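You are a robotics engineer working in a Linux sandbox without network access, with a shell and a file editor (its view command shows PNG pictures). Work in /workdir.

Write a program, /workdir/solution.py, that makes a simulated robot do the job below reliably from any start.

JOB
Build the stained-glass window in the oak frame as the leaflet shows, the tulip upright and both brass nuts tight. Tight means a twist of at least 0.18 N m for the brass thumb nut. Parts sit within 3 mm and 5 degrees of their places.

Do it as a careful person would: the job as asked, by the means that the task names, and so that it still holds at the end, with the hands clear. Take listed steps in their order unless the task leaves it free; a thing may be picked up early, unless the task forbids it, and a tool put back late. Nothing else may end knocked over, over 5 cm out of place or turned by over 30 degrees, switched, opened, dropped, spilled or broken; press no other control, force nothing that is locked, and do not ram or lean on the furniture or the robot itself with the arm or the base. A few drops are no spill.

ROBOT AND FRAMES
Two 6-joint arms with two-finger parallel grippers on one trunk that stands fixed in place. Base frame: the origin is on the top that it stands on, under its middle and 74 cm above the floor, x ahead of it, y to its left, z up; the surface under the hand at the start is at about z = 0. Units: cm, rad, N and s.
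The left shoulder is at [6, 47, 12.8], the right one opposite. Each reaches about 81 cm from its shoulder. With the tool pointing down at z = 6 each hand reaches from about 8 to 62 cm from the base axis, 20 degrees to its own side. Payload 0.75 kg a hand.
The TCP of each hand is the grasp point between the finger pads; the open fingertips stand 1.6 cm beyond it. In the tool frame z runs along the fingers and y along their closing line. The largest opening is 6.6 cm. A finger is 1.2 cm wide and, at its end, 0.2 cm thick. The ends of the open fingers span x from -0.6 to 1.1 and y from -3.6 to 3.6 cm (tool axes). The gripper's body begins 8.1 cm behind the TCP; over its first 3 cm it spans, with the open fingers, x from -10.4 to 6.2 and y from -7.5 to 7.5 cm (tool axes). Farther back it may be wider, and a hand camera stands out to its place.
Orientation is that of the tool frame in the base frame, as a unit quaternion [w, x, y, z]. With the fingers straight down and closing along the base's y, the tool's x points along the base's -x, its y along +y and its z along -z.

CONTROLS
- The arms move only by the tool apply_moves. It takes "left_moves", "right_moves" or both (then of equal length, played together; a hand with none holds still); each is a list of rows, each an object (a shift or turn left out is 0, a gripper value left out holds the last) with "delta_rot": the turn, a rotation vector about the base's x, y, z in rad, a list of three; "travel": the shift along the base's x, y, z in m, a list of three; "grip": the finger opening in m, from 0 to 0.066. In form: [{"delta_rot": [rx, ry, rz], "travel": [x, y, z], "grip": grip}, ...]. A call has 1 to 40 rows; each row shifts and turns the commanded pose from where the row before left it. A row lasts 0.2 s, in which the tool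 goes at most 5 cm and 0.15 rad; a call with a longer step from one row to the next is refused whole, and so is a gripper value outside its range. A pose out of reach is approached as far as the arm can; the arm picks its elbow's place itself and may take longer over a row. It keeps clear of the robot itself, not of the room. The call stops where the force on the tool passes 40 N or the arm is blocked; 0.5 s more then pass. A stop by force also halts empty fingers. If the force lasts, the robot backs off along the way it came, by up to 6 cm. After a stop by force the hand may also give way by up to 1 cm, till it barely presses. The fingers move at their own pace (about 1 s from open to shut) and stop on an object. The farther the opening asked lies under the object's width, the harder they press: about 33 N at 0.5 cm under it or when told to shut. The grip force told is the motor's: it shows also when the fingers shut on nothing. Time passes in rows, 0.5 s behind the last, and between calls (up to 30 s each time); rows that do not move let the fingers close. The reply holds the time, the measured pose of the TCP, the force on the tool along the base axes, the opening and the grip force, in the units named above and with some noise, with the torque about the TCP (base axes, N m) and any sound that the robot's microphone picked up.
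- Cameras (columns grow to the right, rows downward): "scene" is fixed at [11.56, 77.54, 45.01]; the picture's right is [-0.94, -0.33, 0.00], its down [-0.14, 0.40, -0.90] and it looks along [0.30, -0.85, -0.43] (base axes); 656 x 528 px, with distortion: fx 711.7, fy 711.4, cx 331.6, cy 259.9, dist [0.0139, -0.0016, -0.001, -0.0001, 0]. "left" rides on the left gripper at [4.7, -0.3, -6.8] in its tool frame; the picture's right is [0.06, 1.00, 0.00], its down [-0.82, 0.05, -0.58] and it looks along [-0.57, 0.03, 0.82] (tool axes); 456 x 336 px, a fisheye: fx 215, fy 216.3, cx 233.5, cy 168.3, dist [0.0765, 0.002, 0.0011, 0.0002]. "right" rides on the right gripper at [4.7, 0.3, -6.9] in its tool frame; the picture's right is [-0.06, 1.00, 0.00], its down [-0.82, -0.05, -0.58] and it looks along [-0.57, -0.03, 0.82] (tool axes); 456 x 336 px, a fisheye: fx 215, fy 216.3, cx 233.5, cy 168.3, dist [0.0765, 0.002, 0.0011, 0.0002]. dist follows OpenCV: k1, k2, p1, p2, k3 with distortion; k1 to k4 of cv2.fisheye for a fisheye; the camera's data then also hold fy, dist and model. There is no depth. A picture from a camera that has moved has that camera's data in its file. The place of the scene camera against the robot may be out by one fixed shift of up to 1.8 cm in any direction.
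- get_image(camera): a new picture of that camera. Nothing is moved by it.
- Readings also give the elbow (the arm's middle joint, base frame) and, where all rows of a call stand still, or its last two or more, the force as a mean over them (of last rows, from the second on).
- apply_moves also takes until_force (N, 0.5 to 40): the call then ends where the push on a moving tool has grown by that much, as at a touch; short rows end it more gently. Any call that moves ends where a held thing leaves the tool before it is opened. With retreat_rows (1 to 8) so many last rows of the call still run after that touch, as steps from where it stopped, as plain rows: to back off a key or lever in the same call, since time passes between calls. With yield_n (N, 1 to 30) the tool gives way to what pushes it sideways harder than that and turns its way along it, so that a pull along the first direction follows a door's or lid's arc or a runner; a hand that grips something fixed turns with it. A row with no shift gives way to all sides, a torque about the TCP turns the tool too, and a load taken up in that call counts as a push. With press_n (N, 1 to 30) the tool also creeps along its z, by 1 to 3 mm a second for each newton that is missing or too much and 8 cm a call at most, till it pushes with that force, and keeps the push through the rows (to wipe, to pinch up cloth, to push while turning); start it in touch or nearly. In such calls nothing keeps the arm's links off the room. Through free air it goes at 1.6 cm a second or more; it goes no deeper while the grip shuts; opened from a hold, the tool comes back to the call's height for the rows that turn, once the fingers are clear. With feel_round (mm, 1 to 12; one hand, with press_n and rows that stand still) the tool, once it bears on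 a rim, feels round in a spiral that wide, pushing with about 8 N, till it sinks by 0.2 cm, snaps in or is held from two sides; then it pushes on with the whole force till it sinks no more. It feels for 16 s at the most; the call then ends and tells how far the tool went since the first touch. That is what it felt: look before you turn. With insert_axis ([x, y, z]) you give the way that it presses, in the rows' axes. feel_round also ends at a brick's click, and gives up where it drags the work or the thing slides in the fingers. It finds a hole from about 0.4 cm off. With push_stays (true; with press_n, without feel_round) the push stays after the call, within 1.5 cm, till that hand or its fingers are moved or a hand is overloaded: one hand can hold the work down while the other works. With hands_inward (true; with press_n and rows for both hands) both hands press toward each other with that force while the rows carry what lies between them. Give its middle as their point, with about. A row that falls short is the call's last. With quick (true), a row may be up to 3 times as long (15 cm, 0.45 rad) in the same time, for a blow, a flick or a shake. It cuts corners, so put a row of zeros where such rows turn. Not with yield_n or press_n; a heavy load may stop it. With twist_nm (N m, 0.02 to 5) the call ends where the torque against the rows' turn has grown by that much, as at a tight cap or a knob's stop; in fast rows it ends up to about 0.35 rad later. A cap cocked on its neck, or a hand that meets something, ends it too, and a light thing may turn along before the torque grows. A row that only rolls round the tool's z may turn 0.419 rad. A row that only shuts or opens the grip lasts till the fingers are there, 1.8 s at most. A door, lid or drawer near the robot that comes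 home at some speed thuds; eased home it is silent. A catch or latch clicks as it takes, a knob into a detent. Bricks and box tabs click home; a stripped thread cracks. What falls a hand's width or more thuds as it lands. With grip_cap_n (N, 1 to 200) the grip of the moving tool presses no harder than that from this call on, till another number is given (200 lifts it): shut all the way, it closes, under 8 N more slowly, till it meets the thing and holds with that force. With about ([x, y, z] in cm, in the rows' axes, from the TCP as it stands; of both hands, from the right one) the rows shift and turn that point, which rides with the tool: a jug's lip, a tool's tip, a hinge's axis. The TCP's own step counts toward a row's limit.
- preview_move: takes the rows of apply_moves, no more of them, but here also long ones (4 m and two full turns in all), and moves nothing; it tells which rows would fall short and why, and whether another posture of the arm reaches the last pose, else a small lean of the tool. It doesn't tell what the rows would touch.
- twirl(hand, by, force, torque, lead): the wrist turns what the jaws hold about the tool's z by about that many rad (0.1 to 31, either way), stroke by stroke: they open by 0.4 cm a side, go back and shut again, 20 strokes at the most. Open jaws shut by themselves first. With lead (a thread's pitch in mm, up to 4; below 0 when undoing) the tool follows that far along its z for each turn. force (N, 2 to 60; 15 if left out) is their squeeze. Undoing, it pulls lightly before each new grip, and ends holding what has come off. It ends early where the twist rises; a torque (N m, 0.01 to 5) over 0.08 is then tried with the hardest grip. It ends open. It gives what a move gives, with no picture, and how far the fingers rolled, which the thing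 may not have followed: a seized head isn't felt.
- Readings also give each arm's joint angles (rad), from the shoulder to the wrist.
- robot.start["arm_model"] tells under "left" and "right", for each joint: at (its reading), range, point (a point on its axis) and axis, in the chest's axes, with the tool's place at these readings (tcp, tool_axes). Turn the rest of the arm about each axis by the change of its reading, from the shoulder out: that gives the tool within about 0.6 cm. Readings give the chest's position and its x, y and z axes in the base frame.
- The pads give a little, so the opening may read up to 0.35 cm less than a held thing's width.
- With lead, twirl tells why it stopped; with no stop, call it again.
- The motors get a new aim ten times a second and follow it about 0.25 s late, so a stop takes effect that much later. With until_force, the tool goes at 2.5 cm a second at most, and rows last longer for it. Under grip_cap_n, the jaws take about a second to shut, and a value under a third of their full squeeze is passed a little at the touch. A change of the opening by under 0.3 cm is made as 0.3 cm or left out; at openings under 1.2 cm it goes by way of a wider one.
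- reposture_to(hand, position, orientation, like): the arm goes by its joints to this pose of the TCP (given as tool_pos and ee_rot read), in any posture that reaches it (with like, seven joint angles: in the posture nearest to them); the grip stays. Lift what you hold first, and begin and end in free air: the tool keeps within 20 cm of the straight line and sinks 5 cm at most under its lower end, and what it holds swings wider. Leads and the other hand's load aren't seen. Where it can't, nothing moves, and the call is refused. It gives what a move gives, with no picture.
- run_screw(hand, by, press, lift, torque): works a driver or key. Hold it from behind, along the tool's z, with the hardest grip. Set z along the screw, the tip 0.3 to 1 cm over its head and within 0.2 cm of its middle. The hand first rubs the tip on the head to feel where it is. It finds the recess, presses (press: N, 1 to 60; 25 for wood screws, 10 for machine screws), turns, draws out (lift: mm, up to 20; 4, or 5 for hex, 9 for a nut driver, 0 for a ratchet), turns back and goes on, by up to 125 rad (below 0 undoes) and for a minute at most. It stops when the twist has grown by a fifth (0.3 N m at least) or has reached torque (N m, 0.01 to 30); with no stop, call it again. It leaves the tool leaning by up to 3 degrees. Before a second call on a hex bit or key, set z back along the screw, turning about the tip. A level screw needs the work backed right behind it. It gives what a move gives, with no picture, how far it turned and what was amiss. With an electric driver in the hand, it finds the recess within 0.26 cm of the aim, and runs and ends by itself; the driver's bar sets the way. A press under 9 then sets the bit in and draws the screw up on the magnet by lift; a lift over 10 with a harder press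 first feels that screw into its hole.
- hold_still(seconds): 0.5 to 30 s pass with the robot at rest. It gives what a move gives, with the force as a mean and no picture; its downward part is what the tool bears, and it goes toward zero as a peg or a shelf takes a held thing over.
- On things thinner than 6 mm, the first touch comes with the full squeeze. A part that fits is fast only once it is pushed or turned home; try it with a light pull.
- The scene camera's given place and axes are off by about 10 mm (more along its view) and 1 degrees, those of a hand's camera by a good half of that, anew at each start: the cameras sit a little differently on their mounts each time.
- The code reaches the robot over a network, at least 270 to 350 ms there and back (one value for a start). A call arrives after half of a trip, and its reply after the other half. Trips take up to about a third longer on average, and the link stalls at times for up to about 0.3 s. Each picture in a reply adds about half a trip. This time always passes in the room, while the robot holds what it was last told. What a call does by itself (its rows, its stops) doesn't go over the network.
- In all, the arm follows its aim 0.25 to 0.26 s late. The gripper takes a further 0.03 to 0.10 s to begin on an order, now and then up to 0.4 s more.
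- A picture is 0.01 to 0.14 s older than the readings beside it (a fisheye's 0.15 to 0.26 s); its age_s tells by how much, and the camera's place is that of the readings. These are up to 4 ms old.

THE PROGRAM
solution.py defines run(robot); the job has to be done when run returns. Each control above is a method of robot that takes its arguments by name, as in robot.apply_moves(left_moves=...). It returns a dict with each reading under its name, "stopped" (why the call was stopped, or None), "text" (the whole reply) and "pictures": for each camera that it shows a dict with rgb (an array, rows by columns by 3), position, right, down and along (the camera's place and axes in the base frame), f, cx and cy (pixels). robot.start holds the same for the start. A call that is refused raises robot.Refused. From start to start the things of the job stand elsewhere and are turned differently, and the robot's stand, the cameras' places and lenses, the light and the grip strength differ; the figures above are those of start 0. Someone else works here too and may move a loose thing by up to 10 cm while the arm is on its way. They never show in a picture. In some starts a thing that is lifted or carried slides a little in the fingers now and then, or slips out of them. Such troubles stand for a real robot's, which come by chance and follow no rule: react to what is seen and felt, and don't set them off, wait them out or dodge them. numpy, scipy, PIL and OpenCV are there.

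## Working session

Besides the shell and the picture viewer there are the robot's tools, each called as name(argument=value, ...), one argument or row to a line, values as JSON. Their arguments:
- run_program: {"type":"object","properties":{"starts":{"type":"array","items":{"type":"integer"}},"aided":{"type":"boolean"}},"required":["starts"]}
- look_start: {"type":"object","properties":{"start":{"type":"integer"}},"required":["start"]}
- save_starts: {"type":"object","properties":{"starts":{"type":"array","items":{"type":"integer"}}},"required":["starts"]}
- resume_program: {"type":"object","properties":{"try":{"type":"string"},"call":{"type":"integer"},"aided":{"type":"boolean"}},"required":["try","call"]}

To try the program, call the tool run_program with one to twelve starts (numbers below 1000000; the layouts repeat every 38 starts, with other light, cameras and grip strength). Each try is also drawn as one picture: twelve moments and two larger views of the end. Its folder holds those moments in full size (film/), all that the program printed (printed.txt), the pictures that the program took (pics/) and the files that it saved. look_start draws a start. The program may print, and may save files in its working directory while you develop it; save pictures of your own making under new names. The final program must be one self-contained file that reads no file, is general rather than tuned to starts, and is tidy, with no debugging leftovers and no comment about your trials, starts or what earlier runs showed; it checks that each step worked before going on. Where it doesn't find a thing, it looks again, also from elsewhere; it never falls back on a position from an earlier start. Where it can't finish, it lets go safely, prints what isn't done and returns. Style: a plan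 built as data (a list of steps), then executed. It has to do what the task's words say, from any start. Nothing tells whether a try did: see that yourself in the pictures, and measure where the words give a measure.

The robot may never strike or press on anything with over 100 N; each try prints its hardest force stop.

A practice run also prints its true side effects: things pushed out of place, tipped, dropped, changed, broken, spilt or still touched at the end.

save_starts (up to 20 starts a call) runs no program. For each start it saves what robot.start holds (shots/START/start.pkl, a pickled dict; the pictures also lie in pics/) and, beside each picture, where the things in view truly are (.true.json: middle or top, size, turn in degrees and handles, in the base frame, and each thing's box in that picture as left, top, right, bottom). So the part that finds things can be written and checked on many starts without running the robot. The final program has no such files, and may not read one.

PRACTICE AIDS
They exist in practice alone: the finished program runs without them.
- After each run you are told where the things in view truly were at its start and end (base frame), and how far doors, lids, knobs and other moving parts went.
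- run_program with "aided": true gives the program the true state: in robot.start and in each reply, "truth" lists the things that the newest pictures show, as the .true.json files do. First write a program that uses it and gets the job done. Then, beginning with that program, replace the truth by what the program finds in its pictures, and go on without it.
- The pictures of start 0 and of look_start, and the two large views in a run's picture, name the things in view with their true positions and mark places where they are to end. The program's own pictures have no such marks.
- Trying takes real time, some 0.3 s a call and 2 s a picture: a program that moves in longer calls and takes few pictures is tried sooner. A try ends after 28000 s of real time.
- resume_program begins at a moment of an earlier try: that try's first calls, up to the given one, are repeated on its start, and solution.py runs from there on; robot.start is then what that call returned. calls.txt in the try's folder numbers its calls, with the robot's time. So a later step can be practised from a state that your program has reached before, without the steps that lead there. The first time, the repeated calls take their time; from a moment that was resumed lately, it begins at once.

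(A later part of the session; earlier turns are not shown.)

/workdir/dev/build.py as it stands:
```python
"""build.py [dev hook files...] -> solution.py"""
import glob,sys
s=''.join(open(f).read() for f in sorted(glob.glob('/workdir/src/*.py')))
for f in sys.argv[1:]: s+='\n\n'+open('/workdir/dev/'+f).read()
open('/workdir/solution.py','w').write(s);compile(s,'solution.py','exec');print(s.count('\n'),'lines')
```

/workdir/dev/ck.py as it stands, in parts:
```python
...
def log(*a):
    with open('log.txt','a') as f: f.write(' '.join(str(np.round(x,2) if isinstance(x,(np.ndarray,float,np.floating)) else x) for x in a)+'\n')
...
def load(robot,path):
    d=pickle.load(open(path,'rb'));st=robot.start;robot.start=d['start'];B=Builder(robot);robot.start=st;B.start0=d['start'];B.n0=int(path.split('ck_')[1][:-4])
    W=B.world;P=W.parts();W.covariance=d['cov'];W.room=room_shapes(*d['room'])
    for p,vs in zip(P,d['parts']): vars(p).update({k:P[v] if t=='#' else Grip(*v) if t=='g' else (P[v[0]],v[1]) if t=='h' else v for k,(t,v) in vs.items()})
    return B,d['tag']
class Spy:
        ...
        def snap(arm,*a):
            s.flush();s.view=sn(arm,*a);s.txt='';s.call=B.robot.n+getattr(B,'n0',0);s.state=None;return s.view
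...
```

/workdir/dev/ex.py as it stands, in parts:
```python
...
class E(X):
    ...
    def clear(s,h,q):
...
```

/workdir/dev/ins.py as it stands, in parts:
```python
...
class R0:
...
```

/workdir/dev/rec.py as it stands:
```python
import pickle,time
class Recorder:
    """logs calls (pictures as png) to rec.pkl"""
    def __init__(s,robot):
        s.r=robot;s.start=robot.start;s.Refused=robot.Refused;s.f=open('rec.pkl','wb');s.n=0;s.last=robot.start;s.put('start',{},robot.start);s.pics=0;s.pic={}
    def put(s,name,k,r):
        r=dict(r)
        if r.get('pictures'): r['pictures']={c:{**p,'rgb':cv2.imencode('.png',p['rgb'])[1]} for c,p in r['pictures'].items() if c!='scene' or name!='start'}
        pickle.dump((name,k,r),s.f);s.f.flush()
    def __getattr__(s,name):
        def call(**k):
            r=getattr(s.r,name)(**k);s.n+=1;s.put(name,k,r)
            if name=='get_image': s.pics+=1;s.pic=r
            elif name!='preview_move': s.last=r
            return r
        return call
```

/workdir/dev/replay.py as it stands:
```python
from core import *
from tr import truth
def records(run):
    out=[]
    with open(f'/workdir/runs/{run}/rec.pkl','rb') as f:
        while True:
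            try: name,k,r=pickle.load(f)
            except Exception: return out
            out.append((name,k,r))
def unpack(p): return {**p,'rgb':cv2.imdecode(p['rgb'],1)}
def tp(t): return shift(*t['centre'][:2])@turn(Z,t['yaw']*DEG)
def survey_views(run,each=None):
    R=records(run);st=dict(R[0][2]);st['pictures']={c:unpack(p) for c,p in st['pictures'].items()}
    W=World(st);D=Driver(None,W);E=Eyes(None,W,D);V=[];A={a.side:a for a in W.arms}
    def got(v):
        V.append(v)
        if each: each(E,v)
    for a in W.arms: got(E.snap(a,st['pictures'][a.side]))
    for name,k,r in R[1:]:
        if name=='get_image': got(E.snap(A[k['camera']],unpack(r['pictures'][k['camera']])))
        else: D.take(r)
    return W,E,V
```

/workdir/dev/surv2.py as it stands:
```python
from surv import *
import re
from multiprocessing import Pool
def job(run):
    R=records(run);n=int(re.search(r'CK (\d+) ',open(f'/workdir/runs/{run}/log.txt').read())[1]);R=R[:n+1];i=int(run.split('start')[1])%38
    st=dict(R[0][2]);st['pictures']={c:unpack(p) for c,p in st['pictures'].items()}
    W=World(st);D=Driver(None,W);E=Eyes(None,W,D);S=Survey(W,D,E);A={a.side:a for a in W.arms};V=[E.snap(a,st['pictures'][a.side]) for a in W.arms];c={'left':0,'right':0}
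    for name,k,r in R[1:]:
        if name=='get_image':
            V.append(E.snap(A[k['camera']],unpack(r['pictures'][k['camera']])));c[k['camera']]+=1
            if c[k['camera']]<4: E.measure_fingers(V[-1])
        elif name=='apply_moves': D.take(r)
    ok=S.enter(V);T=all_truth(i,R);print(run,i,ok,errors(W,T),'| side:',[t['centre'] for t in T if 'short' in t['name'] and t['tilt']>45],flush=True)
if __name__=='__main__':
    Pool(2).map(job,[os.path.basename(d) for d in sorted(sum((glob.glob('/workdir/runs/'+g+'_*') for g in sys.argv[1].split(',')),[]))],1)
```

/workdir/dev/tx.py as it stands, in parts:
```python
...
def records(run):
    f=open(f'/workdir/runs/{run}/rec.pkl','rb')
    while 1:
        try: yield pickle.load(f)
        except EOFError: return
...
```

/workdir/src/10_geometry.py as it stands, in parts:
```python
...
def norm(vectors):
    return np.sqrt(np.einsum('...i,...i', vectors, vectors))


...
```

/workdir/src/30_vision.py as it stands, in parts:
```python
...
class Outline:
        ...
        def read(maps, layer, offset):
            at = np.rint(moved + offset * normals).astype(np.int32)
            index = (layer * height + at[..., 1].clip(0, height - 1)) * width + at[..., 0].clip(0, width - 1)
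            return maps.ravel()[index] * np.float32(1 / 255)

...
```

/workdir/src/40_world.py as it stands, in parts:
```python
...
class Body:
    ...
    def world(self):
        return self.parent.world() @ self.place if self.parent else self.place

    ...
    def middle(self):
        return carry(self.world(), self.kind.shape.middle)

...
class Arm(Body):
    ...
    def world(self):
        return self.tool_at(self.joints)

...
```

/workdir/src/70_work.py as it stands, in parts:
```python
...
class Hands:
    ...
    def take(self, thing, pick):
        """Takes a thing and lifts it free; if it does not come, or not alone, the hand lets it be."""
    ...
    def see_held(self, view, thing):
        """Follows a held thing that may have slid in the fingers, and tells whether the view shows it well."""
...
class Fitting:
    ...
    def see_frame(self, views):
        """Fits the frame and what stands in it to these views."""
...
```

```bash
cd /workdir; cat src/55_eyes.py
```

```text
# ---------------------------------------------------------------- looking

LIKE = 0.5


class Ground:
    """The table from above, put together from several views, at some height over whatever things rest on."""

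    CORNER, SIZE = np.array([-8.0, -76.0]), np.array([82.0, 136.0])

    def __init__(self, views, scene, height, material, cell):
        self.cell = cell
        grid = self.CORNER + cell * np.indices((self.SIZE / cell).astype(int)[::-1])[::-1].transpose(1, 2, 0)
        points = np.dstack([grid, support_height(scene, grid.reshape(-1, 2)).reshape(grid.shape[:2]) + height])
        total, self.weight = np.zeros((*grid.shape[:2], 4), np.float32), np.full(grid.shape[:2], 1e-6, np.float32)
        for view in views:
            pixels, sight = view.pixels(points), norm(points - view.pose[:3, 3])
            coarse = 4.0 * np.indices(view.size[::-1] // 4)[::-1].reshape(2, -1).T
            depth = view.cast(view.rays(coarse), view.robot_parts + scene)[0].reshape(view.size[::-1] // 4)
            free = look_up(cv2.erode(depth.astype(np.float32), np.ones((3, 3))), pixels / 4) > sight - 4
            weight = (view.shows(pixels) & free) * (view.pose[2, 3] / sight) ** 2 * (30 / sight) ** 3
            total += weight[..., None] * look_up(np.dstack([view.colours(), view.materials(0)[material]]), pixels)
            self.weight += weight
        total /= self.weight[..., None]
        self.seen, self.points = self.weight > 0.01, points
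        self.suits = np.where(self.seen, total[..., 3] / 255, 0.3).astype(np.float32)
        slopes = gradients(cv2.GaussianBlur(total[..., :3] * np.float32((3, 2, 1)), (0, 0), 0.8))
        inside = cv2.erode(self.seen.astype(np.uint8), np.ones((5, 5)))
        self.edges = [inside * part / (slopes[0] + slopes[2] + 0.05 ** 2) for part in slopes]

    def matches(self, length, width, count, wanted):
        """The poses at which a rectangle of the material suits it best, with their marks."""
        rim = min(0.6 + 0.15 * width, 2.0)
        reach = int((np.hypot(length, width) / 2 + 2 * rim) / self.cell)
        y, x = self.cell * (np.indices((2 * reach + 1,) * 2) - reach)
        angles = np.arange(0, np.pi, np.clip(0.7 * width / length, 3 * DEG, 6 * DEG if length > 3 else 45 * DEG))
        best, heading = np.full(self.suits.shape, -1, np.float32), np.zeros(self.suits.shape)
        for angle in angles:
            cos, sin = np.cos(angle), np.sin(angle)
            u, v = np.abs(cos * x + sin * y) - length / 2, np.abs(cos * y - sin * x) - width / 2
            out = np.maximum(u, v)
            inside, ring, band = out < 0, (out > 0.3 * rim) & (out < 1.3 * rim), np.exp(-(out / (0.35 * rim)) ** 2)
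            nx, ny = np.where(u > v, cos, -sin), np.where(u > v, sin, cos)
            kernels = [inside / inside.sum() - 0.6 * ring / ring.sum()]
            kernels += [0.8 * band / band.sum() * part for part in (nx * nx - 0.3, 2 * nx * ny, ny * ny - 0.3)]
            marks = sum(cv2.filter2D(layer, -1, kernel.astype(np.float32))
                        for layer, kernel in zip([self.suits] + self.edges, kernels))
            heading[marks > best] = angle
            best = np.maximum(best, marks)
        best[~wanted(self.points)] = -1
        for _ in range(count):
            at = np.unravel_index(best.argmax(), best.shape)
            yield best[at], shift(*self.points[at][:2]) @ turn(Z, heading[at])
            best[norm(self.points[..., :2] - self.points[at][:2]) < 1.0 + 0.25 * length] = -1


class Face:
    """A pane's plane, put together from several views, in which its motif is looked for up to `reach` away."""

    CELL = 0.2

    def __init__(self, views, scene, place, reach):
        self.middle, self.reach = place @ shift(z=PANE_HEIGHT / 2), reach
        self.x, self.z = self.square(reach + 5)
        total, weight = np.zeros((*self.x.shape, 2), np.float32), np.full(self.x.shape, 1e-12, np.float32)
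        for view in views:
            off_face = carry(invert(self.middle), view.pose[:3, 3])[1]
            points = carry(self.middle, np.dstack([self.x, np.full(self.x.shape, 0.2 * np.sign(off_face)), self.z]))
            pixels, sight = view.pixels(points), norm(points - view.pose[:3, 3])
            free = view.shows(pixels) & (abs(off_face) > 0.15 * sight)
            free[free] = view.cast(unit(points[free] - view.pose[:3, 3]), scene + view.robot_parts)[0] > sight[free] - 0.3
            share = free * (20 * abs(off_face) / sight ** 2) ** 3
            total += share[..., None] * look_up(view.colours(), pixels)[..., :2]
            weight += share
        self.colours, self.seen = total / weight[..., None], np.float32(weight > 1e-9)

    def square(self, half):
        steps = self.CELL * np.arange(-round(half / self.CELL), round(half / self.CELL) + 1)
        return np.meshgrid(steps, steps)

    def find(self, name, angles=(0.0,)):
        """How well the pane's motif suits the best of the poses in the plane, up to 1, and that pose."""
        ground, motif, blobs = MOTIFS[name]
        step = np.subtract(motif, ground)
        share = (self.colours - ground) @ step / (step @ step)
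        foreign = norm(self.colours - ground - share.clip(-0.3, 1.3)[..., None] * step) / norm(step)
        side = np.float32(np.clip(3 * share - 1.5, -1, 1) * np.exp(-(foreign / 0.35) ** 2)) * self.seen
        (across, up), best = self.square(5), (-1.0, None)
        for angle in angles:
            x, z = np.abs(np.cos(angle) * across - np.sin(angle) * up), np.sin(angle) * across + np.cos(angle) * up
            inside, z = (x < PANE_WIDTH / 2) & (np.abs(z) < PANE_HEIGHT / 2), z + PANE_HEIGHT / 2
            drawn = np.any([np.abs((x - cx - shear * (z - cz)) / wide) ** power + np.abs((z - cz) / high) ** power < 1
                            for cx, cz, wide, high, power, shear in blobs], 0)
            marks = 0
            for sign, zone in ((0.5, inside & drawn), (-0.5, inside & ~drawn)):
                total, seen = (cv2.filter2D(layer, -1, np.float32(zone / zone.sum())) for layer in (side, self.seen))
                marks = marks + sign * total / (0.8 * np.maximum(seen, 0.4) + 0.2)
            marks[np.hypot(self.x, self.z) > self.reach + 0.01] = -1
            at = np.unravel_index(marks.argmax(), marks.shape)
            place = self.middle @ shift(self.x[at], 0, self.z[at]) @ turn(Y, angle) @ shift(z=-PANE_HEIGHT / 2)
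            best = max(best, (marks[at], place), key=lambda entry: entry[0])
        return best


def support_height(scene, spots):
    """The height of the table, or of the board or base on it, under these spots."""
    height = np.zeros(len(spots))
    for shape, place in scene:
        for kind in STANDS:
            if shape is kind.shape:
                length, width, top = kind.rests[0].footprint
                local = carry(invert(place), np.c_[spots, height])[:, :2]
                height[(np.abs(local) < (length / 2, width / 2)).all(1)] = top
    return height


def propped(shape, place, scene):
    """The pose that a thing takes if it is let down there onto the table and onto the low things on it."""
    middle, points, zenith = carry(place, shape.middle), carry(place, shape.rim), np.r_[place[:2, 3], 300.0]
    rays = unit(points * (1, 1, 0) - zenith)
    depth = zenith[2] / -rays[:, 2]
    for other, at in scene:
        which, hit, _ = other.cast(carry(invert(at), zenith), rays @ at[:3, :3], depth)
        depth[which] = hit
    ground = zenith[2] + depth * rays[:, 2]
    slopes = 0.02 * (np.indices((41, 41)).reshape(2, -1).T - 20)
    lifts = (np.where(ground < 4, ground, 0) - points[:, 2] - slopes @ (points - middle)[:, :2].T).max(1)
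    best = (lifts + 0.5 * norm(slopes)).argmin()
    return shift(*middle + lifts[best] * Z) @ turn(np.cross(np.r_[slopes[best], 0], Z), 1.0) @ shift(*-middle) @ place


def in_sight(eye, points, scene):
    """The share of the points that nothing hides from there."""
    rays, hidden = unit(points - eye), np.zeros(len(points), bool)
    for shape, place in scene:
        hidden[shape.cast(carry(invert(place), eye), rays @ place[:3, :3], norm(points - eye) - 1.5)[0]] = True
    return 1 - hidden.mean()


class Eyes:
    """Takes pictures and brings what they show into the filter."""

    def __init__(self, robot, world, driver):
        self.robot, self.world, self.driver = robot, world, driver

    def snap(self, arm, picture=None):
        picture = picture or self.robot.get_image(camera=arm.side)['pictures'][arm.side]
        self.world.arm_moved(arm, read_joints(arm.side, camera_pose(picture) @ invert(arm.mount)))
        arm.table = table_colour(picture['rgb'], arm.table)
        view = View(picture, arm.table)
        view.arm, view.joints, view.opening, view.other = arm, arm.joints, arm.opening, arm.other.shapes()
        return self.aim(view)

    def aim(self, view):
        """Gives a view the pose that is now thought right for it."""
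        tool = view.arm.tool_at(view.joints)
        view.pose = tool @ view.arm.camera.place
        view.robot_parts = [(finger_shape(round(view.opening, 1)), tool)] + view.other + TRUNK
        return view

    @contextlib.contextmanager
    def back_at(self, view):
        """Lets the filter go back to the posture in which a view was taken."""
        now = view.arm.joints
        self.world.arm_moved(view.arm, view.joints)
        yield self.aim(view)
        self.world.arm_moved(view.arm, now)

    def measure_fingers(self, view):
        """Learns from the fingers' outline how the camera sits on its mount."""
        arm = view.arm
        with self.back_at(view):
            view.robot_parts = []
            seen = fit([view], finger_shape(round(view.opening, 2)), arm.world(), self.world.doubt(arm, arm.camera), [],
                       lambda points: points[:, 2] > -2.3)
            if seen.quality > 0.6:
                self.world.learn(arm, arm.camera, seen._replace(information=seen.information / 3, pull=seen.pull / 3))
        return seen

    def measure(self, view, thing, enough=0.45):
        """Fits a thing to a view, and learns from that if it suits."""
        with self.back_at(view):
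            seen = fit([view], thing.kind.shape, thing.world(), self.world.doubt(thing, view.arm.camera),
                       self.world.shapes([thing]))
            if seen.quality > enough and seen.amount > 6:
                self.world.learn(thing, view.arm.camera, seen)
        return seen

    def follow(self, view, thing, doubts, enough=0.45):
        """Fits a thing that may have shifted by one of these covariances; a wider one has to suit clearly better."""
        before, best, after = self.world.save(), None, None
        for doubt in doubts:
            needed = max(best.quality + 0.08, enough + 0.1) if best else enough
            self.world.restore(before)
            self.world.loosen(thing, doubt)
            seen = self.measure(view, thing, needed)
            if best is None or seen.quality > needed and seen.amount > 6:
                best, after = seen, self.world.save()
            if best.quality > 0.72 or best.amount <= 6:
                break
        self.world.restore(after)
        return best

    def face(self, views, pane, place, reach):
        return Face(list(map(self.aim, views)), self.world.shapes([pane]), place, reach)

    def slide_of(self, view, strip):
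        """How far a long strip has slid along itself, by where its long edges stop and its ends are seen."""
        view, others, slides = self.aim(view), self.world.shapes([strip]), np.arange(-10, 11) * 0.25

        def support(outline):
            return outline.weight * (agreement(*outline.measure(outline.place, 2.0)[:2]) - 0.5 if len(outline.points) else 0)

        def at_ends(points):
            return np.abs(points[:, 2] - LONG_LENGTH / 2) > LONG_LENGTH / 2 - 0.01

        sides = Outline(view, ENDLESS, strip.world(), others)
        ends = np.array([support(Outline(view, LONG.shape, strip.world() @ shift(z=slide), others, at_ends, 2.0)).sum()
                         for slide in slides])
        covered = np.abs(sides.points[:, 2] - LONG_LENGTH / 2 - slides[:, None]) < LONG_LENGTH / 2
        best = (covered @ support(sides) + ends - (1.5 + 0.6 * np.abs(slides)) * (slides != 0)).argmax()
        return slides[best] if ends[best] > 0 and len(sides.points) >= 10 else 0.0

    def shown(self, view, thing):
        """How much of a thing's edges a view should show."""
        return Outline(self.aim(view), thing.kind.shape, thing.world(), self.world.shapes([thing])).weight.sum()

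    def best_views(self, views, thing, count):
        amounts = [self.shown(view, thing) for view in views]
        return [views[i] for i in np.argsort(amounts)[::-1][:count] if amounts[i] > 6]

    def try_out(self, thing, parent, place, covariance, views):
        """Supposes a thing to be about there. Gives how well the views bear that out, and the filter after them."""
        before = self.world.save()
        self.world.reset(thing, parent, place, covariance)
        fits = []
        for view in self.best_views(views, thing, 3):
            fits.append(self.measure(view, thing, 0.3))
            if fits[0].quality < 0.3:
                break
        quality = sum(seen.quality * seen.amount for seen in fits) / (sum(seen.amount for seen in fits) + 10)
        if thing.kind is PANE:
            quality = 0.4 * quality + 0.6 * self.face(views, thing, thing.world(), 0.2).find(thing.name)[0]
        others = self.world.shapes([thing] + [other for other in self.world.things if other.parent is thing])
        overlap = thing.kind.shape.overlap(thing.world(), others + TRUNK)
        after = self.world.save()
        self.world.restore(before)
        return quality - overlap, after

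    def suppose(self, thing, place, views, rests, good=0.72):
        """Tries the ways in which a thing may rest about there; gives the best mark and the filter after it."""
        best, guesses = (-1.0, None), [(place @ rest.place, rest, rest.doubt) for rest in rests]
        for guess, rest, _ in guesses[:] if rests[-1].rarity == FALLEN and thing.kind is not NUT else ():
            leaning = propped(thing.kind.shape, guess, self.world.shapes([thing]))
            if np.abs(carry(leaning, thing.kind.shape.corners) - carry(guess, thing.kind.shape.corners)).max() > 0.4:
                guesses.append((leaning, rest, PROPPED))
        for guess, rest, doubt in guesses:
            to_thing = adjoint(invert(rest.place))
            quality, state = self.try_out(thing, None, guess, to_thing @ doubt @ to_thing.T, views)
            best = max(best, (quality - rest.rarity, state), key=lambda entry: entry[0])
            if best[0] > good:
                break
        return best

    def suppose_there(self, thing, views, good=0.72):
        """Tries the ways in which a loose thing may rest where it is thought to be."""
        spot, along = thing.middle()[:2], thing.world()[:2, thing.kind.shape.half.argmax()]
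        place = shift(*spot, *support_height(self.world.shapes(), spot[None])) @ turn(Z, np.arctan2(along[1], along[0]))
        return self.suppose(thing, place, views, thing.kind.rests, good)

    def on_table(self, spots):
        """Which of these spots lie on the part of the table that belongs to the job."""
        inside = [shape.rough_distance(spots) > 1.0 for shape, _ in self.world.room[1:4]]
        inside += [norm(spots[..., :2] - at[:2]) > 10 for at in SHOULDERS.values()]
        return np.all(inside, 0) & (spots[..., 0] > -4) & (spots[..., 1] < 42)

    def candidates(self, kind, count, views, wanted, fallen):
        """Places where things of a kind may rest, each with its mark and its ways of resting.

        A place counts for less where a close look has found nothing.
        """
        scene, rests = self.world.shapes(), [rest for rest in kind.rests if fallen or rest.rarity != FALLEN]
        taken = [thing.middle()[:2] for thing in self.world.things if thing.kind is kind and thing.known()]
        length, width, height = rests[0].footprint
        ground = Ground(list(map(self.aim, views)), scene, height, kind.material, 0.25 if width < 3 else 0.5)
        highest = 0 if kind in STANDS else BASE_TOP if fallen and kind.material != OAK else BOARD_TOP
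        for mark, place in ground.matches(length, width, count + 3, lambda spots: self.on_table(spots) & wanted(spots)):
            place[2, 3] = support_height(scene, place[None, :2, 3])[0]
            if place[2, 3] <= highest and all(norm(place[:2, 3] - spot) > 2 for spot in taken):
                yield mark - 0.12 * sum(norm(place[:2, 3] - spot[:2]) < 3 for spot in self.world.blanks), place, rests

    def find(self, things, views, wanted=lambda spots: True, fallen=False):
        """Looks for things of one kind in the views, and tells whether all were found."""
        for thing in things:
            thing.parent, thing.found = None, False
        spots = sorted(self.candidates(things[0].kind, len(things), views, wanted, fallen), key=lambda spot: -spot[0])
        for thing in things:
            best = 1.1, None, None
            for number, (mark, place, rests) in enumerate(spots):
                if mark + 0.33 < best[0]:
                    break
                quality, state = self.suppose(thing, place, views, rests)
                if quality > 0.3 and mark + quality / 2 > best[0]:
                    best = mark + quality / 2, state, number
            if best[1] is None:
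                return False
            self.world.restore(best[1])
            del spots[best[2]]
        return True

    def find_pane(self, pane, views, centre, radius):
        """Looks by its motif for a pane that lies within a circle or has rolled on its edges; tells whether it was found."""
        angles, middle = np.arange(0, 360, 10) * DEG, adjoint(shift(z=PANE_HEIGHT / 2))
        finds = [self.face(views, pane, shift(*centre[:2], height) @ PANE.rests[0].place, radius).find(pane.name, angles)
                 for height in np.arange(0, BASE_TOP, 1.1)]
        lying, best = max(finds, key=lambda find: find[0])[1], (LIKE, None)
        rolled = self.face(views, pane, pane.world(), 15.0).find(pane.name, angles)[1]
        settled, unsettled = spread(0.3, 0.1, 0.3, 2, 4, 2), spread(0.4, 0.7, 0.4, 12, 4, 12)
        for guess, doubt in ((propped(PANE.shape, lying, self.world.shapes([pane])), settled), (lying, unsettled), (rolled, unsettled)):
            quality, state = self.try_out(pane, None, guess, middle @ doubt @ middle.T, views)
            best = max(best, (quality - FALLEN * (doubt is unsettled), state), key=lambda entry: entry[0])
        if best[1]:
            self.world.restore(best[1])
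        return bool(best[1])

    def face_colours(self, pane, views):
        """The colours over a pane's face, and the heights at which they lie."""
        grid = np.array(list(itertools.product(np.linspace(-2.6, 2.6, 12), [0], np.linspace(1.4, 6.2, 14))))
        total, weight = np.zeros(grid.shape), np.zeros(len(grid))
        for view in map(self.aim, views):
            off_face = carry(invert(pane.world()), view.pose[:3, 3])[1]
            points = carry(pane.world(), grid + 0.2 * np.sign(off_face) * Y)
            pixels, sight = view.pixels(points), norm(points - view.pose[:3, 3])
            free = view.cast(view.rays(pixels), self.world.shapes() + view.robot_parts)[0] > sight - 0.3
            share = (free & view.shows(pixels)) * (abs(off_face) / sight ** 2) ** 3
            total += share[:, None] * look_up(view.colours(), pixels[None])[0]
            weight += share
        return total[weight > 0, :2] / weight[weight > 0, None], grid[weight > 0, 2]

    def stances(self, arm, target, distance, rise, count=3000):
        """Random readings at which the camera shows a point above its fingers, and its poses there."""
        heading, rise = RANDOM.uniform(0, 2 * np.pi, count), RANDOM.uniform(*rise, count) * DEG
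        back = np.c_[np.cos(heading) * np.cos(rise), np.sin(heading) * np.cos(rise), np.sin(rise)]
        right = unit(np.cross(-back, Z))
        angles = np.c_[RANDOM.uniform(-np.pi, np.pi, count), RANDOM.uniform(-24, -14, count) * DEG]
        axes = np.stack([right, np.cross(-back, right), -back], -1) @ Rotation.from_euler('ZX', angles).as_matrix()
        cameras = poses(axes, target + back * RANDOM.uniform(*distance, (count, 1)))
        joints = arm.joints_for(cameras @ invert(arm.camera.place))
        usable = joint_room(arm.side, joints) > 0.1
        return joints[usable], cameras[usable]

    def go_to_see(self, arm, points, distance, rise, dislike, scene, earlier=(), keep_off=()):
        """Takes the camera to where it sees these points, if it can, and otherwise than in the earlier views.

        `dislike` rates the directions from the points to the camera.
        """
        target = np.mean(points, 0)
        joints, cameras = self.stances(arm, target, distance, rise)
        places, sights = cameras[:, :3, 3], unit(carry(invert(cameras), np.array(points)))
        backs = unit(places - target)
        cost = 0.5 * norm(places - target) + 0.08 * way_between(joints, arm.joints) + dislike(backs)
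        cost += 10 * (np.abs(sights[..., 1] + 0.3) > 0.28).mean(1)
        cost += sum(30 * np.maximum(backs @ unit(view.pose[:3, 3] - target) - 0.6, 0) for view in earlier)
        order = np.argsort(cost)[:600]
        obstacles = self.world.obstacles(arm) + list(keep_off)
        scene = scene + TRUNK + arm.other.shapes()
        failures = 0
        for batch in np.array_split(order, 10):
            for index in batch[clearance(arm, joints[batch], obstacles) > 2.4] if len(batch) else ():
                if in_sight(places[index], points, scene) > 0.6:
                    try:
                        self.driver.travel(arm, joints[index])
                        return True
                    except Trouble:
                        failures += 1
                        if failures > 2:
                            return False
        return False

    def view_of(self, points, distance, rise, dislike, scene, earlier=()):
        """A view of these points by the nearest hand that gets to see them; or None."""
        for arm in sorted(self.world.arms, key=lambda arm: norm(np.mean(points, 0) - SHOULDERS[arm.side])):
            if not arm.load:
                self.driver.park(arm.other)
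                self.driver.grip(arm, WIDEST)
                if self.go_to_see(arm, points, distance, rise, dislike, scene, earlier):
                    return self.snap(arm)
        return None
```

```bash
cd /workdir/dev; cat ins.py; cat sl2.py; cat core.py; ls ../runs | tail -15; ls ../runs/026_start661 | head -40
```

```text
"""ins.py tag runglob [steps]: replays recorded insertions through the present estimator; prints the estimated miss at the real entry"""
from core import *
from replay import records,unpack
import re
exec(open('/workdir/dev/ck.py').read())
log=lambda *a:None
class R0:
    n=0
    def __init__(s,st): s.start=st
def events(run):
    L=open(f'/workdir/runs/{run}/log.txt').read().split('\n');out=[];cur=None
    for l in L:
        m=re.match(r"CK (\d+) \((\d+), 'held'\)",l)
        if m: cur=dict(ck=int(m[1]),k=int(m[2]),ats=[],stud=None)
        elif cur and l.startswith('    at '):
            z=[float(x) for x in re.search(r'z \[(.*?)\]',l)[1].split()];cur['ats'].append((int(l.split()[1]),np.mean(z)))
        elif cur and l.startswith('TROUBLE'): cur['fail']=True;out.append(cur);cur=None
        elif cur and l.startswith(' located'): out.append(cur);cur=None
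    return out
def replay(run,R,e,verbose=False,show=None):
    B,_=load(R0(None),f'/workdir/runs/{run}/ck_{e["ck"]}.pkl');W,F,E,D=B.world,B.fitting,B.eyes,B.driver
    step=PLAN[e['k']];arm=[a for a in W.arms if a.load][0];part=arm.load;seat=F.seat(step)
    for t in F.built():
        if t.kind is LONG: W.reset(t,B.frame,shift(np.sign(t.place[0,3])*SOCKET_U,0,SOCKET_FLOOR),STANDING if 'STANDING' in globals() else spread(.03,.03,.02,.05,.05,1.5))
    lim=seat.entry-(0.3 if part.kind is NUT else 1.0 +.3*(part.kind is SHORT))
    end=next((c for c,z in e['ats'] if z<lim and all(z2<seat.entry for c2,z2 in e['ats'] if c2>c)),None) if not e.get('fail') else e['ats'][-1][0] if e['ats'] else None
    if end is None: return
    A={a.side:a for a in W.arms};i=e['ck']+1;first=True;obs=0;errs=[]
    while i<=end:
        n,k,r=R[i]
        if n=='get_image':
            if first:
                first=False;tw=min(part.kind.twins,key=lambda t:norm(twist_of(invert(seat.place)@part.world()@t)[3:]));W.relabel(part,tw)
            pics=[]
            while R[i][0]=='get_image': pics.append(R[i]);i+=1
            q=list(pics);obs+=len(pics)>1
            class Rob:
                def get_image(s,camera): p=q.pop(0);assert p[1]['camera']==camera;return {'pictures':{camera:unpack(p[2]['pictures'][camera])}}
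            E.robot=Rob();V=[];sn=E.snap
            E.snap=lambda a:(V.append(sn(a)),V[-1])[1]
            try: F.watch(part) if len(pics)>1 else F.see_frame([B.hands.check_hold(arm)])
            except Trouble as t: print('  trouble',t)
            E.snap=sn
            T=[t for t in pics[-1][2].get('truth') or [] if part.name.split()[0] in t['name'] and norm(part.middle()-t['centre'])<5]
            if T: errs.append(T[0]['tilt']-np.arccos(abs(part.world()[2,2]))/DEG if T[0]['tilt']<90 else 180-T[0]['tilt']-np.arccos(abs(part.world()[2,2]))/DEG)
            if verbose: print('  ',i,F.miss(step,part).ravel(),twist_of(invert(seat.place)@part.world())[3:]/DEG,T and T[0]['tilt'],part.middle()-(T[0]['centre'] if T else 0))
            if show is not None: show+=[draw(E.aim(v),W.shapes(),s=2,txt=str(i)) for v in V]
        else: D.take(r);i+=1
    return F.miss(step,part),obs,errs,part.kind.name
if __name__=='__main__':
    rows=[]
    for d in sorted(sum((glob.glob('/workdir/runs/'+g+'*') for g in sys.argv[2].split(',')),[])):
        run=os.path.basename(d);R=records(run)
        for e in events(run):
            if len(sys.argv)>3 and str(e['k']) not in sys.argv[3].split(','): continue
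            if e.get('fail') or len(e['ats'])>130: continue
            o=replay(run,R,e)
            if o: rows.append((run,e['k'],len(e['ats']),*o))
    pickle.dump(rows,open(f'/workdir/tmp/ins_{sys.argv[1]}.pkl','wb'))
"""collects evidence for axial slides of held long strips"""
from ins import *
from multiprocessing import Pool
S=np.arange(-16,17)*.25
def job(d):
    run=os.path.basename(d);txt=open(d+'/log.txt').read();cks=[(int(m[1]),m[2]) for m in re.finditer(r"CK (\d+) (.*) t=",txt)];R=None;out=[]
    for (c,tag),(c2,_) in zip(cks,cks[1:]):
        if tag not in("(0, 'held')","(1, 'held')"): continue
        R=R or records(run)
        if R[0][2].get('time',0)>0: return []
        try: B,_=load(R0(None),f'{d}/ck_{c}.pkl')
        except Exception: continue
        W,E,D,F,H=B.world,B.eyes,B.driver,B.fitting,B.hands;A={a.side:a for a in W.arms};arm=[a for a in W.arms if a.load][0];t=arm.load;E.slide_of=lambda *a:0.0
        for i in range(c+1,min(c2,c+120)):
            n,k,r=R[i]
            if n!='get_image':
                D.take(r)
                if not .6<arm.opening<1.3: break
                continue
            v=E.snap(A[k['camera']],unpack(r['pictures'][k['camera']]))
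            T=[x for x in r.get('truth') or [] if 'long' in x['name'] and norm(t.middle()-x['centre'])<5]
            try: F.see_frame([v])
            except Trouble: pass
            if not T: continue
            e=(T[0]['centre']-t.middle())@t.world()[:3,2]
            if abs(e)>.5: t.place=t.place@shift(z=e)
            q=[];fo=E.follow;E.follow=lambda *a:(q.append(fo(*a)),q[-1])[1];H.see_held(v,t);E.follow=fo
            if q[-1].quality<=.45: continue
            o=Outline(E.aim(v),ENDLESS,t.world(),W.shapes([t]))
            if len(o.points)<10: continue
            ag=agreement(*o.measure(t.world(),2.0)[:2]);ends=[]
            for s in S:
                p=t.world()@shift(z=s);oe=Outline(v,LONG.shape,p,W.shapes([t]),lambda pts:np.abs(pts[:,2]-LONG_LENGTH/2)>LONG_LENGTH/2-.01,2.0)
                ends.append((oe.weight@agreement(*oe.measure(p,2.0)[:2]),oe.weight.sum()) if len(oe.points) else (0,0))
            out.append(dict(run=run,i=i,own=v.arm is arm,e=e,e2=(T[0]['centre']-t.middle())@t.world()[:3,2],z=o.points[:,2],w=o.weight,ag=ag,ends=np.array(ends),q=q[-1].quality))
    return out
if __name__=='__main__':
    rows=sum(Pool(2).map(job,sorted(sum((glob.glob('/workdir/runs/'+g+'_*') for g in sys.argv[1].split(',')),[])),1),[])
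    pickle.dump(rows,open('/workdir/tmp/sl2.pkl','wb'));print(len(rows))
"""loads the src modules into one namespace, plus drawing helpers"""
import glob,pickle,time,sys,os
os.environ.setdefault('OPENBLAS_NUM_THREADS','1')
for _f in sorted(glob.glob('/workdir/src/*.py')): exec(compile(open(_f).read(),_f,'exec'))
np.set_printoptions(precision=2,suppress=True,linewidth=200)
def rq(r,h):
    j=r[h+'_joint angles']; s=-1 if h=='left' else 1
    return np.array([s*j[0],j[1],j[3],s*j[4],j[5],s*j[6]])
def rpose(r,h):
    w,x,y,z=r[h+'_ee_rot']; return pose(Rotation.from_quat([x,y,z,w]).as_matrix(),r[h+'_tool_pos'])
def draw(view,items,others=(),s=2,txt='',crop=None):
    im=cv2.resize(np.ascontiguousarray(view.rgb[:,:,::-1]),None,fx=s,fy=s,interpolation=cv2.INTER_CUBIC)
    cols=[(255,0,255),(255,255,0),(0,0,255),(0,255,255),(255,0,0),(0,255,0)]
    for k,(sh,pl) in enumerate(items):
        rp=view.robot_parts;view.robot_parts=[p for p in rp if p[1] is not pl]
        o=Outline(view,sh,pl,[i for i in list(items)+list(others) if i[1] is not pl],gap=6/s);view.robot_parts=rp
        for u in o.projected(pl)[0]: cv2.circle(im,tuple(np.round(((u+.5)*s-.5)*8).astype(int).tolist()),6 if s<4 else 9,cols[k%6],-1,cv2.LINE_AA,3)
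    if crop is not None:
        x,y,w,h=crop;x=int(np.clip(x-w/2,0,456-w));y=int(np.clip(y-h/2,0,336-h));im=im[y*s:(y+h)*s,x*s:(x+w)*s].copy()
    cv2.putText(im,txt,(5,18),0,.55,(0,0,0),4);cv2.putText(im,txt,(5,18),0,.55,(255,255,255),1);return im
def sheet(ims,n,f='/workdir/tmp/s.png'):
    ims=list(ims)
    while len(ims)%n: ims.append(ims[0]*0)
    cv2.imwrite(f,np.vstack([np.hstack(ims[i:i+n]) for i in range(0,len(ims),n)]))
025_start632
025_start633
025_start645
026_start650
026_start661
026_start662
026_start667
026_start671
026_start672
026_start674
026_start676
026_start678
026_start680
026_start681
026_start682
calls.txt
ck_121.pkl
ck_149.pkl
ck_176.pkl
ck_188.pkl
ck_215.pkl
ck_227.pkl
ck_253.pkl
ck_26.pkl
ck_265.pkl
ck_315.pkl
ck_327.pkl
ck_342.pkl
ck_36.pkl
ck_401.pkl
ck_412.pkl
ck_467.pkl
ck_478.pkl
ck_502.pkl
ck_513.pkl
ck_535.pkl
ck_54.pkl
ck_547.pkl
ck_569.pkl
ck_581.pkl
ck_601.pkl
ck_614.pkl
ck_633.pkl
ck_713.pkl
ck_725.pkl
ck_746.pkl
ck_80.pkl
film
film.png
log.txt
ov
pics
printed.txt
rec.pkl
solution.py
```

```bash
cd /workdir/dev; cat > sl3.py <<'E'
"""replays held long strips with the present slide_of; prints slides against the truth"""
from ins import *
def job(d):
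    run=os.path.basename(d);txt=open(d+'/log.txt').read();cks=[(int(m[1]),m[2]) for m in re.finditer(r"CK (\d+) (.*) t=",txt)];R=None
    for (c,tag),(c2,_) in zip(cks,cks[1:]):
        if tag not in("(0, 'held')","(1, 'held')"): continue
        R=R or records(run)
        B,_=load(R0(None),f'{d}/ck_{c}.pkl')
        W,E,D,F,H=B.world,B.eyes,B.driver,B.fitting,B.hands;A={a.side:a for a in W.arms};arm=[a for a in W.arms if a.load][0];t=arm.load;so=E.slide_of;S=[];out=[]
        E.slide_of=lambda *a:(S.append(so(*a)),S[-1])[1]
        for i in range(c+1,min(c2,c+60)):
            n,k,r=R[i]
            if n!='get_image':
                D.take(r)
                if not .6<arm.opening<1.3: break
                continue
            v=E.snap(A[k['camera']],unpack(r['pictures'][k['camera']]))
            T=[x for x in r.get('truth') or [] if 'long' in x['name'] and norm(t.middle()-x['centre'])<5]
            try: F.see_frame([v])
            except Trouble: pass
            S.clear();H.see_held(v,t)
            if T: out.append('%s%.1f'%('[%.2f]'%S[-1] if S and S[-1] else '',(T[0]['centre']-t.middle())@t.world()[:3,2]))
        print(run,tag,' '.join(out),flush=True)
for d in sorted(glob.glob('/workdir/runs/026_*')): job(d)
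E
(timeout 500 python3 sl3.py > ../tmp/sl3.txt 2>&1; timeout 900 python3 surv2.py 026 > ../tmp/surv2.txt 2>&1) &
cd /workdir; echo 026_start650/ck_207.pkl > dev/resume.txt; sed -i '1s/^/LAST=4;/' dev/h_7.py; python3 dev/build.py rec.py ck.py h_7.py; sed -i '1s/^LAST=4;//' dev/h_7.py; grep -vE "^  pic|^   try|held-err|  see |^    at|  aim|  hold" runs/026_start650/log.txt | sed -n 1,70p
```

```text
2963 lines
NUMBER 650 /workdir/runs/026_start650
survey []
STEP 0 long strip
CK 28 0 t=101 cpu=23
  reach 28 long strip [ 37.7  -29.04  10.  ] right w 1.2 open 3.2 cost 29.37 askew [0. 0. 0.] misses 0
  shut 36 1.17 lean 0 [0.   0.05 0.18 0.22 0.   0.  ]
CK 38 (0, 'held') t=147 cpu=28
 over 40 release 0.0 lean 1 frame-err [-0.27 -0.33]
    TRUTH 78 long lead strip [33.1 -6.5 10. ] 90.0 0
 located 79 [-0.   -0.01  0.    0.01  0.    0.06]
STEP 1 long strip
CK 79 1 t=250 cpu=34
  reach 80 long strip [ 37.35 -34.9   10.  ] right w 0.9 open 2.9 cost 29.42 askew [0. 0. 0.] misses 0
  shut 88 0.81 lean 15 [-0.   -0.   -0.02 -0.   -0.11  0.  ]
TROUBLE 90 the long strip has slipped out of the fingers
CK 90 (1, 'trouble') t=280 cpu=35
 SEARCH 90 long strip [ 37.42 -34.89  10.  ]
 found 95 [ 37.41 -34.95   9.92] [0.01 0.   1.  ]
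  reach 95 long strip [ 37.41 -34.95   9.92] right w 0.9 open 2.9 cost 29.42 askew [0. 0. 0.] misses 0
  shut 104 0.81 lean 14 [-0.03 -0.    0.01  0.    0.07 -0.  ]
   SLIDE 0.5
CK 106 (1, 'held') t=318 cpu=37
 over 107 release 0.0 lean 15 frame-err [-0.32 -0.13]
   SLIDE 2.5
   SLIDE 1.75
    TRUTH 129 long lead strip [33.3 -0.1 10. ] -92.0 0
 located 130 [-0.   -0.    0.01 -0.    0.01 -0.5 ]
STEP 2 blue pane
CK 130 2 t=371 cpu=41
  reach 131 blue pane [22.41 25.62  4.6 ] left w 0.4 open 2.4 cost 16.83 askew [0. 0. 0.] misses 0
  shut 140 0.3 lean 45 [-0.01 -0.    0.06 -0.   -0.16  0.  ]
 HANDOVER 142
TROUBLE 147 the blue pane has slid in the fingers
CK 147 (2, 'trouble') t=426 cpu=44
 HANDOVER 147
  reach 152 blue pane [26.01  4.64 24.08] right w 0.4 open 2.4 cost 14.77 askew [0. 0. 0.] misses 0
  shut 160 0.3 lean 35 [-0.06  0.    0.25  0.    0.35  0.  ]
CK 163 (2, 'held') t=475 cpu=46
 over 165 release 7.5 lean 19 frame-err [-0.35 -0.2 ]
    TRUTH 184 blue pane [33.1 -9.7  7.2] 89.0 0
 located 190 [ 0.01 -0.03 -0.   -0.2   0.21 -0.14]
STEP 3 leaf pane
CK 190 3 t=542 cpu=51
  reach 191 leaf pane [30.79 26.85  4.6 ] left w 0.4 open 2.4 cost 11.28 askew [0. 0. 0.] misses 0
  shut 199 0.3 lean 30 [-0.04  0.    0.08  0.    0.08  0.  ]
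CK 201 (3, 'held') t=572 cpu=52
 over 203 release 4.0 lean 30 frame-err [-0.28 -0.18]
TROUBLE 207 the leaf pane has slid in the fingers
CK 207 (3, 'trouble') t=602 cpu=54
 HANDOVER 207
  STOP 210 out of reach 
  STOP 212 out of reach 
TROUBLE 212 the left arm is stopped on its way
CK 212 (3, 'trouble') t=620 cpu=55
 HANDOVER 212
  STOP 214 out of reach 
  STOP 216 out of reach 
TROUBLE 216 the left arm is stopped on its way
CK 216 (3, 'trouble') t=626 cpu=55
 HANDOVER 216
  STOP 218 out of reach 
  STOP 220 out of reach 
TROUBLE 220 the left arm is stopped on its way
CK 220 (3, 'trouble') t=633 cpu=56
 HANDOVER 220
  STOP 222 out of reach 
  STOP 224 out of reach 
TROUBLE 224 the left arm is stopped on its way
CK 224 (3, 'trouble') t=640 cpu=57
 HANDOVER 224
```

```bash
cd /workdir; echo 026_start650/ck_212.pkl > dev/resume.txt; cat dev/ck.py; sed -n 205,216p runs/026_start650/calls.txt | cut -c1-200
```

```text
import os
def log(*a):
    with open('log.txt','a') as f: f.write(' '.join(str(np.round(x,2) if isinstance(x,(np.ndarray,float,np.floating)) else x) for x in a)+'\n')
np.set_printoptions(precision=2,suppress=True,linewidth=200)
def dump(B,tag):
    """checkpoint for resume_program"""
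    W=B.world;P=W.parts();ix={id(p):i for i,p in enumerate(P)}
    enc=lambda v:('#',ix[id(v)]) if isinstance(v,Body) else ('g',tuple(v)) if isinstance(v,Grip) else ('h',(ix[id(v[0])],v[1])) if isinstance(v,tuple) and v and isinstance(v[0],Body) else ('v',v)
    d=dict(cov=W.covariance,parts=[{k:enc(v) for k,v in vars(p).items() if k!='kind'} for p in P],room=(W.room[1][0].bounds[1,1],W.room[2][0].bounds[0,0],W.room[3][0].bounds[0,1]),start=getattr(B,'start0',None) or B.robot.start,tag=tag)
    try: pickle.dump(d,open(f'ck_{B.robot.n+getattr(B,"n0",0)}.pkl','wb'))
    except Exception as e: log('CKFAIL',e)
    log('CK',B.robot.n+getattr(B,'n0',0),tag,'t=%.0f cpu=%.0f'%(B.robot.last['time'],time.process_time()))
def load(robot,path):
    d=pickle.load(open(path,'rb'));st=robot.start;robot.start=d['start'];B=Builder(robot);robot.start=st;B.start0=d['start'];B.n0=int(path.split('ck_')[1][:-4])
    W=B.world;P=W.parts();W.covariance=d['cov'];W.room=room_shapes(*d['room'])
    for p,vs in zip(P,d['parts']): vars(p).update({k:P[v] if t=='#' else Grip(*v) if t=='g' else (P[v[0]],v[1]) if t=='h' else v for k,(t,v) in vs.items()})
    return B,d['tag']
class Spy:
    """logs fits and saves overlays"""
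    def __init__(s,B):
        s.B=B;E=B.eyes;m=E.measure;s.n=0;s.view=None;s.txt='';s.on=False;sn=E.snap
        def measure(view,thing,*a,**k):
            r=m(view,thing,*a,**k)
            if view is s.view and len(s.txt)<90: s.txt+=' %s%.2f'%(thing.name[:2],r.quality)
            return r
        def snap(arm,*a):
            s.flush();s.view=sn(arm,*a);s.txt='';s.call=B.robot.n+getattr(B,'n0',0);s.state=None;return s.view
        E.measure=measure;E.snap=snap;pl=B.driver.play
        def play(*a,**k):
            s.flush();r=pl(*a,**k)
            if not r: log('  STOP',B.robot.n+getattr(B,'n0',0),B.driver.stop,extra(B.robot.last)[:200])
            t=B.robot.last['text']
            if 'hear' in t or 'sound' in t or 'thud' in t or 'click' in t or 'crack' in t: log('  SOUND',[l for l in t.split('\n') if any(w in l for w in('hear','sound','thud','click','crack'))])
            return r
        B.driver.play=play
    def flush(s):
        v=s.view;s.view=None
        if v is None or not s.on: return
        s.B.eyes.aim(v);items=s.B.world.shapes();pts=[]
        for k,(sh,p) in enumerate(items):
            if norm(carry(p,sh.middle)-v.pose[:3,3])<45: pts.append(Outline(v,sh,p,[i for i in items if i[1] is not p],gap=3).projected(p)[0])
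        os.makedirs('ov',exist_ok=True);pickle.dump((cv2.imencode('.png',v.rgb)[1],pts,f'{s.call}{v.arm.side[0]}'+s.txt),open(f'ov/{s.call}.pkl','wb'));log('  pic',s.call,v.arm.side[0],s.txt)
def truth_of(B,name,near):
    r=B.robot.r.get_image(camera='scene');B.robot.n+=1;c=[t for t in r.get('truth',[]) if name in t['name']]
    return c and (lambda t:(t['centre'],t['yaw'],t['tilt'],t['foot_top_z']))(min(c,key=lambda t:norm(np.array(t['centre'])-near)))
def extra(r):
    return ' | '.join(l for l in r['text'].split('\n') if not l.startswith(('time','left_','right_','chest')) and 'allow a turn' not in l)
def force(B,arm): return np.array(B.robot.last.get(arm.side+'_mean force',B.robot.last[arm.side+'_ft_force']))
def resume(robot):
    B,tag=load(robot,'/workdir/runs/'+open('/workdir/dev/resume.txt').read().strip());S=Spy(B);S.on=True;return B,S,tag
205 598.5 s get_image
206 599.1 s get_image
207 602.3 s apply_moves
208 611.8 s apply_moves
209 614.6 s apply_moves
210 616.2 s hold_still
211 618.2 s apply_moves
212 619.6 s hold_still
213 621.9 s apply_moves
214 623.5 s hold_still
215 625.0 s apply_moves
216 626.5 s hold_still
```

resume_program(
  try="026_start650",
  call=212,
  aided=true,
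)

```text
start 650: the program ran to its end; ended at 732 s after 70 calls; force stops 0; side effects: none; picture: runs/027_start650/film.png
truly, at the start (base frame, cm): oak frame middle [33.2, -3.3, 11.0], turned 89.0 degrees; long lead strip middle [38.2, -28.7, 10.0], turned -93.0 degrees; long lead strip middle [37.9, -34.6, 10.0], turned -93.0 degrees; short lead strip middle [46.6, -11.1, 0.6], turned -53.0 degrees; short lead strip middle [33.7, -32.7, 1.4], turned 118.0 degrees; short lead strip middle [18.3, -23.9, 0.5], turned 178.0 degrees; blue pane middle [40.7, 19.9, 4.6], turned -81.0 degrees; leaf pane middle [30.9, 27.0, 4.6], turned -81.0 degrees; blue pane middle [22.5, 25.7, 4.6], turned -81.0 degrees; amber pane middle [32.3, 18.5, 4.6], turned -81.0 degrees; tulip pane middle [23.9, 17.2, 4.6], turned -81.0 degrees; amber pane middle [39.3, 28.4, 4.6], turned -81.0 degrees; top rail middle [24.5, -47.9, 1.4], turned 52.0 degrees; brass thumb nut middle [19.4, -15.4, 1.5], turned -87.0 degrees; brass thumb nut middle [45.7, -0.2, 1.5], turned -47.0 degrees; strip board middle [27.7, -33.4, 1.9], turned -93.0 degrees
truly, at the end (base frame, cm): oak frame middle [33.2, -3.3, 11.0], turned 89.0 degrees; long lead strip middle [33.1, -6.5, 10.0], turned 89.0 degrees; long lead strip middle [33.3, -0.1, 10.0], turned -92.0 degrees; short lead strip middle [46.6, -11.1, 0.6], turned -53.0 degrees; short lead strip middle [33.7, -32.7, 1.4], turned 118.0 degrees; short lead strip middle [18.3, -23.9, 0.5], turned 178.0 degrees; blue pane middle [40.7, 19.9, 4.6], turned -81.0 degrees; leaf pane middle [28.3, -14.6, 2.9], turned -1.0 degrees; blue pane middle [33.1, -9.7, 7.2], turned 89.0 degrees; amber pane middle [32.3, 18.5, 4.6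], turned -81.0 degrees; tulip pane middle [23.9, 17.2, 4.6], turned -81.0 degrees; amber pane middle [39.3, 28.4, 4.6], turned -81.0 degrees; top rail middle [24.5, -47.9, 1.4], turned 52.0 degrees; brass thumb nut middle [19.4, -15.4, 1.5], turned -87.0 degrees; brass thumb nut middle [45.7, -0.2, 1.5], turned -47.0 degrees; strip board middle [27.7, -33.4, 1.9], turned -93.0 degrees
done 3 t=732 cpu=6 ['3@218:the left arm is stopped on its way', '3@224:the left arm is stopped on its way', '3@230:the left arm is stopped on its way', '3@236:the left arm is stopped on its way', '3@242:the leaf pane has slipped out of the fingers', '3@246:the left arm is stopped on its way', '3@250:the left arm is stopped on its way', '3@254:the left arm is stopped on its way', '3@258:the left arm is stopped on its way', '3@262:the left arm is stopped on its way', '3@266:the left arm is stopped on its way', '3@270:the left arm is stopped on its way']
```

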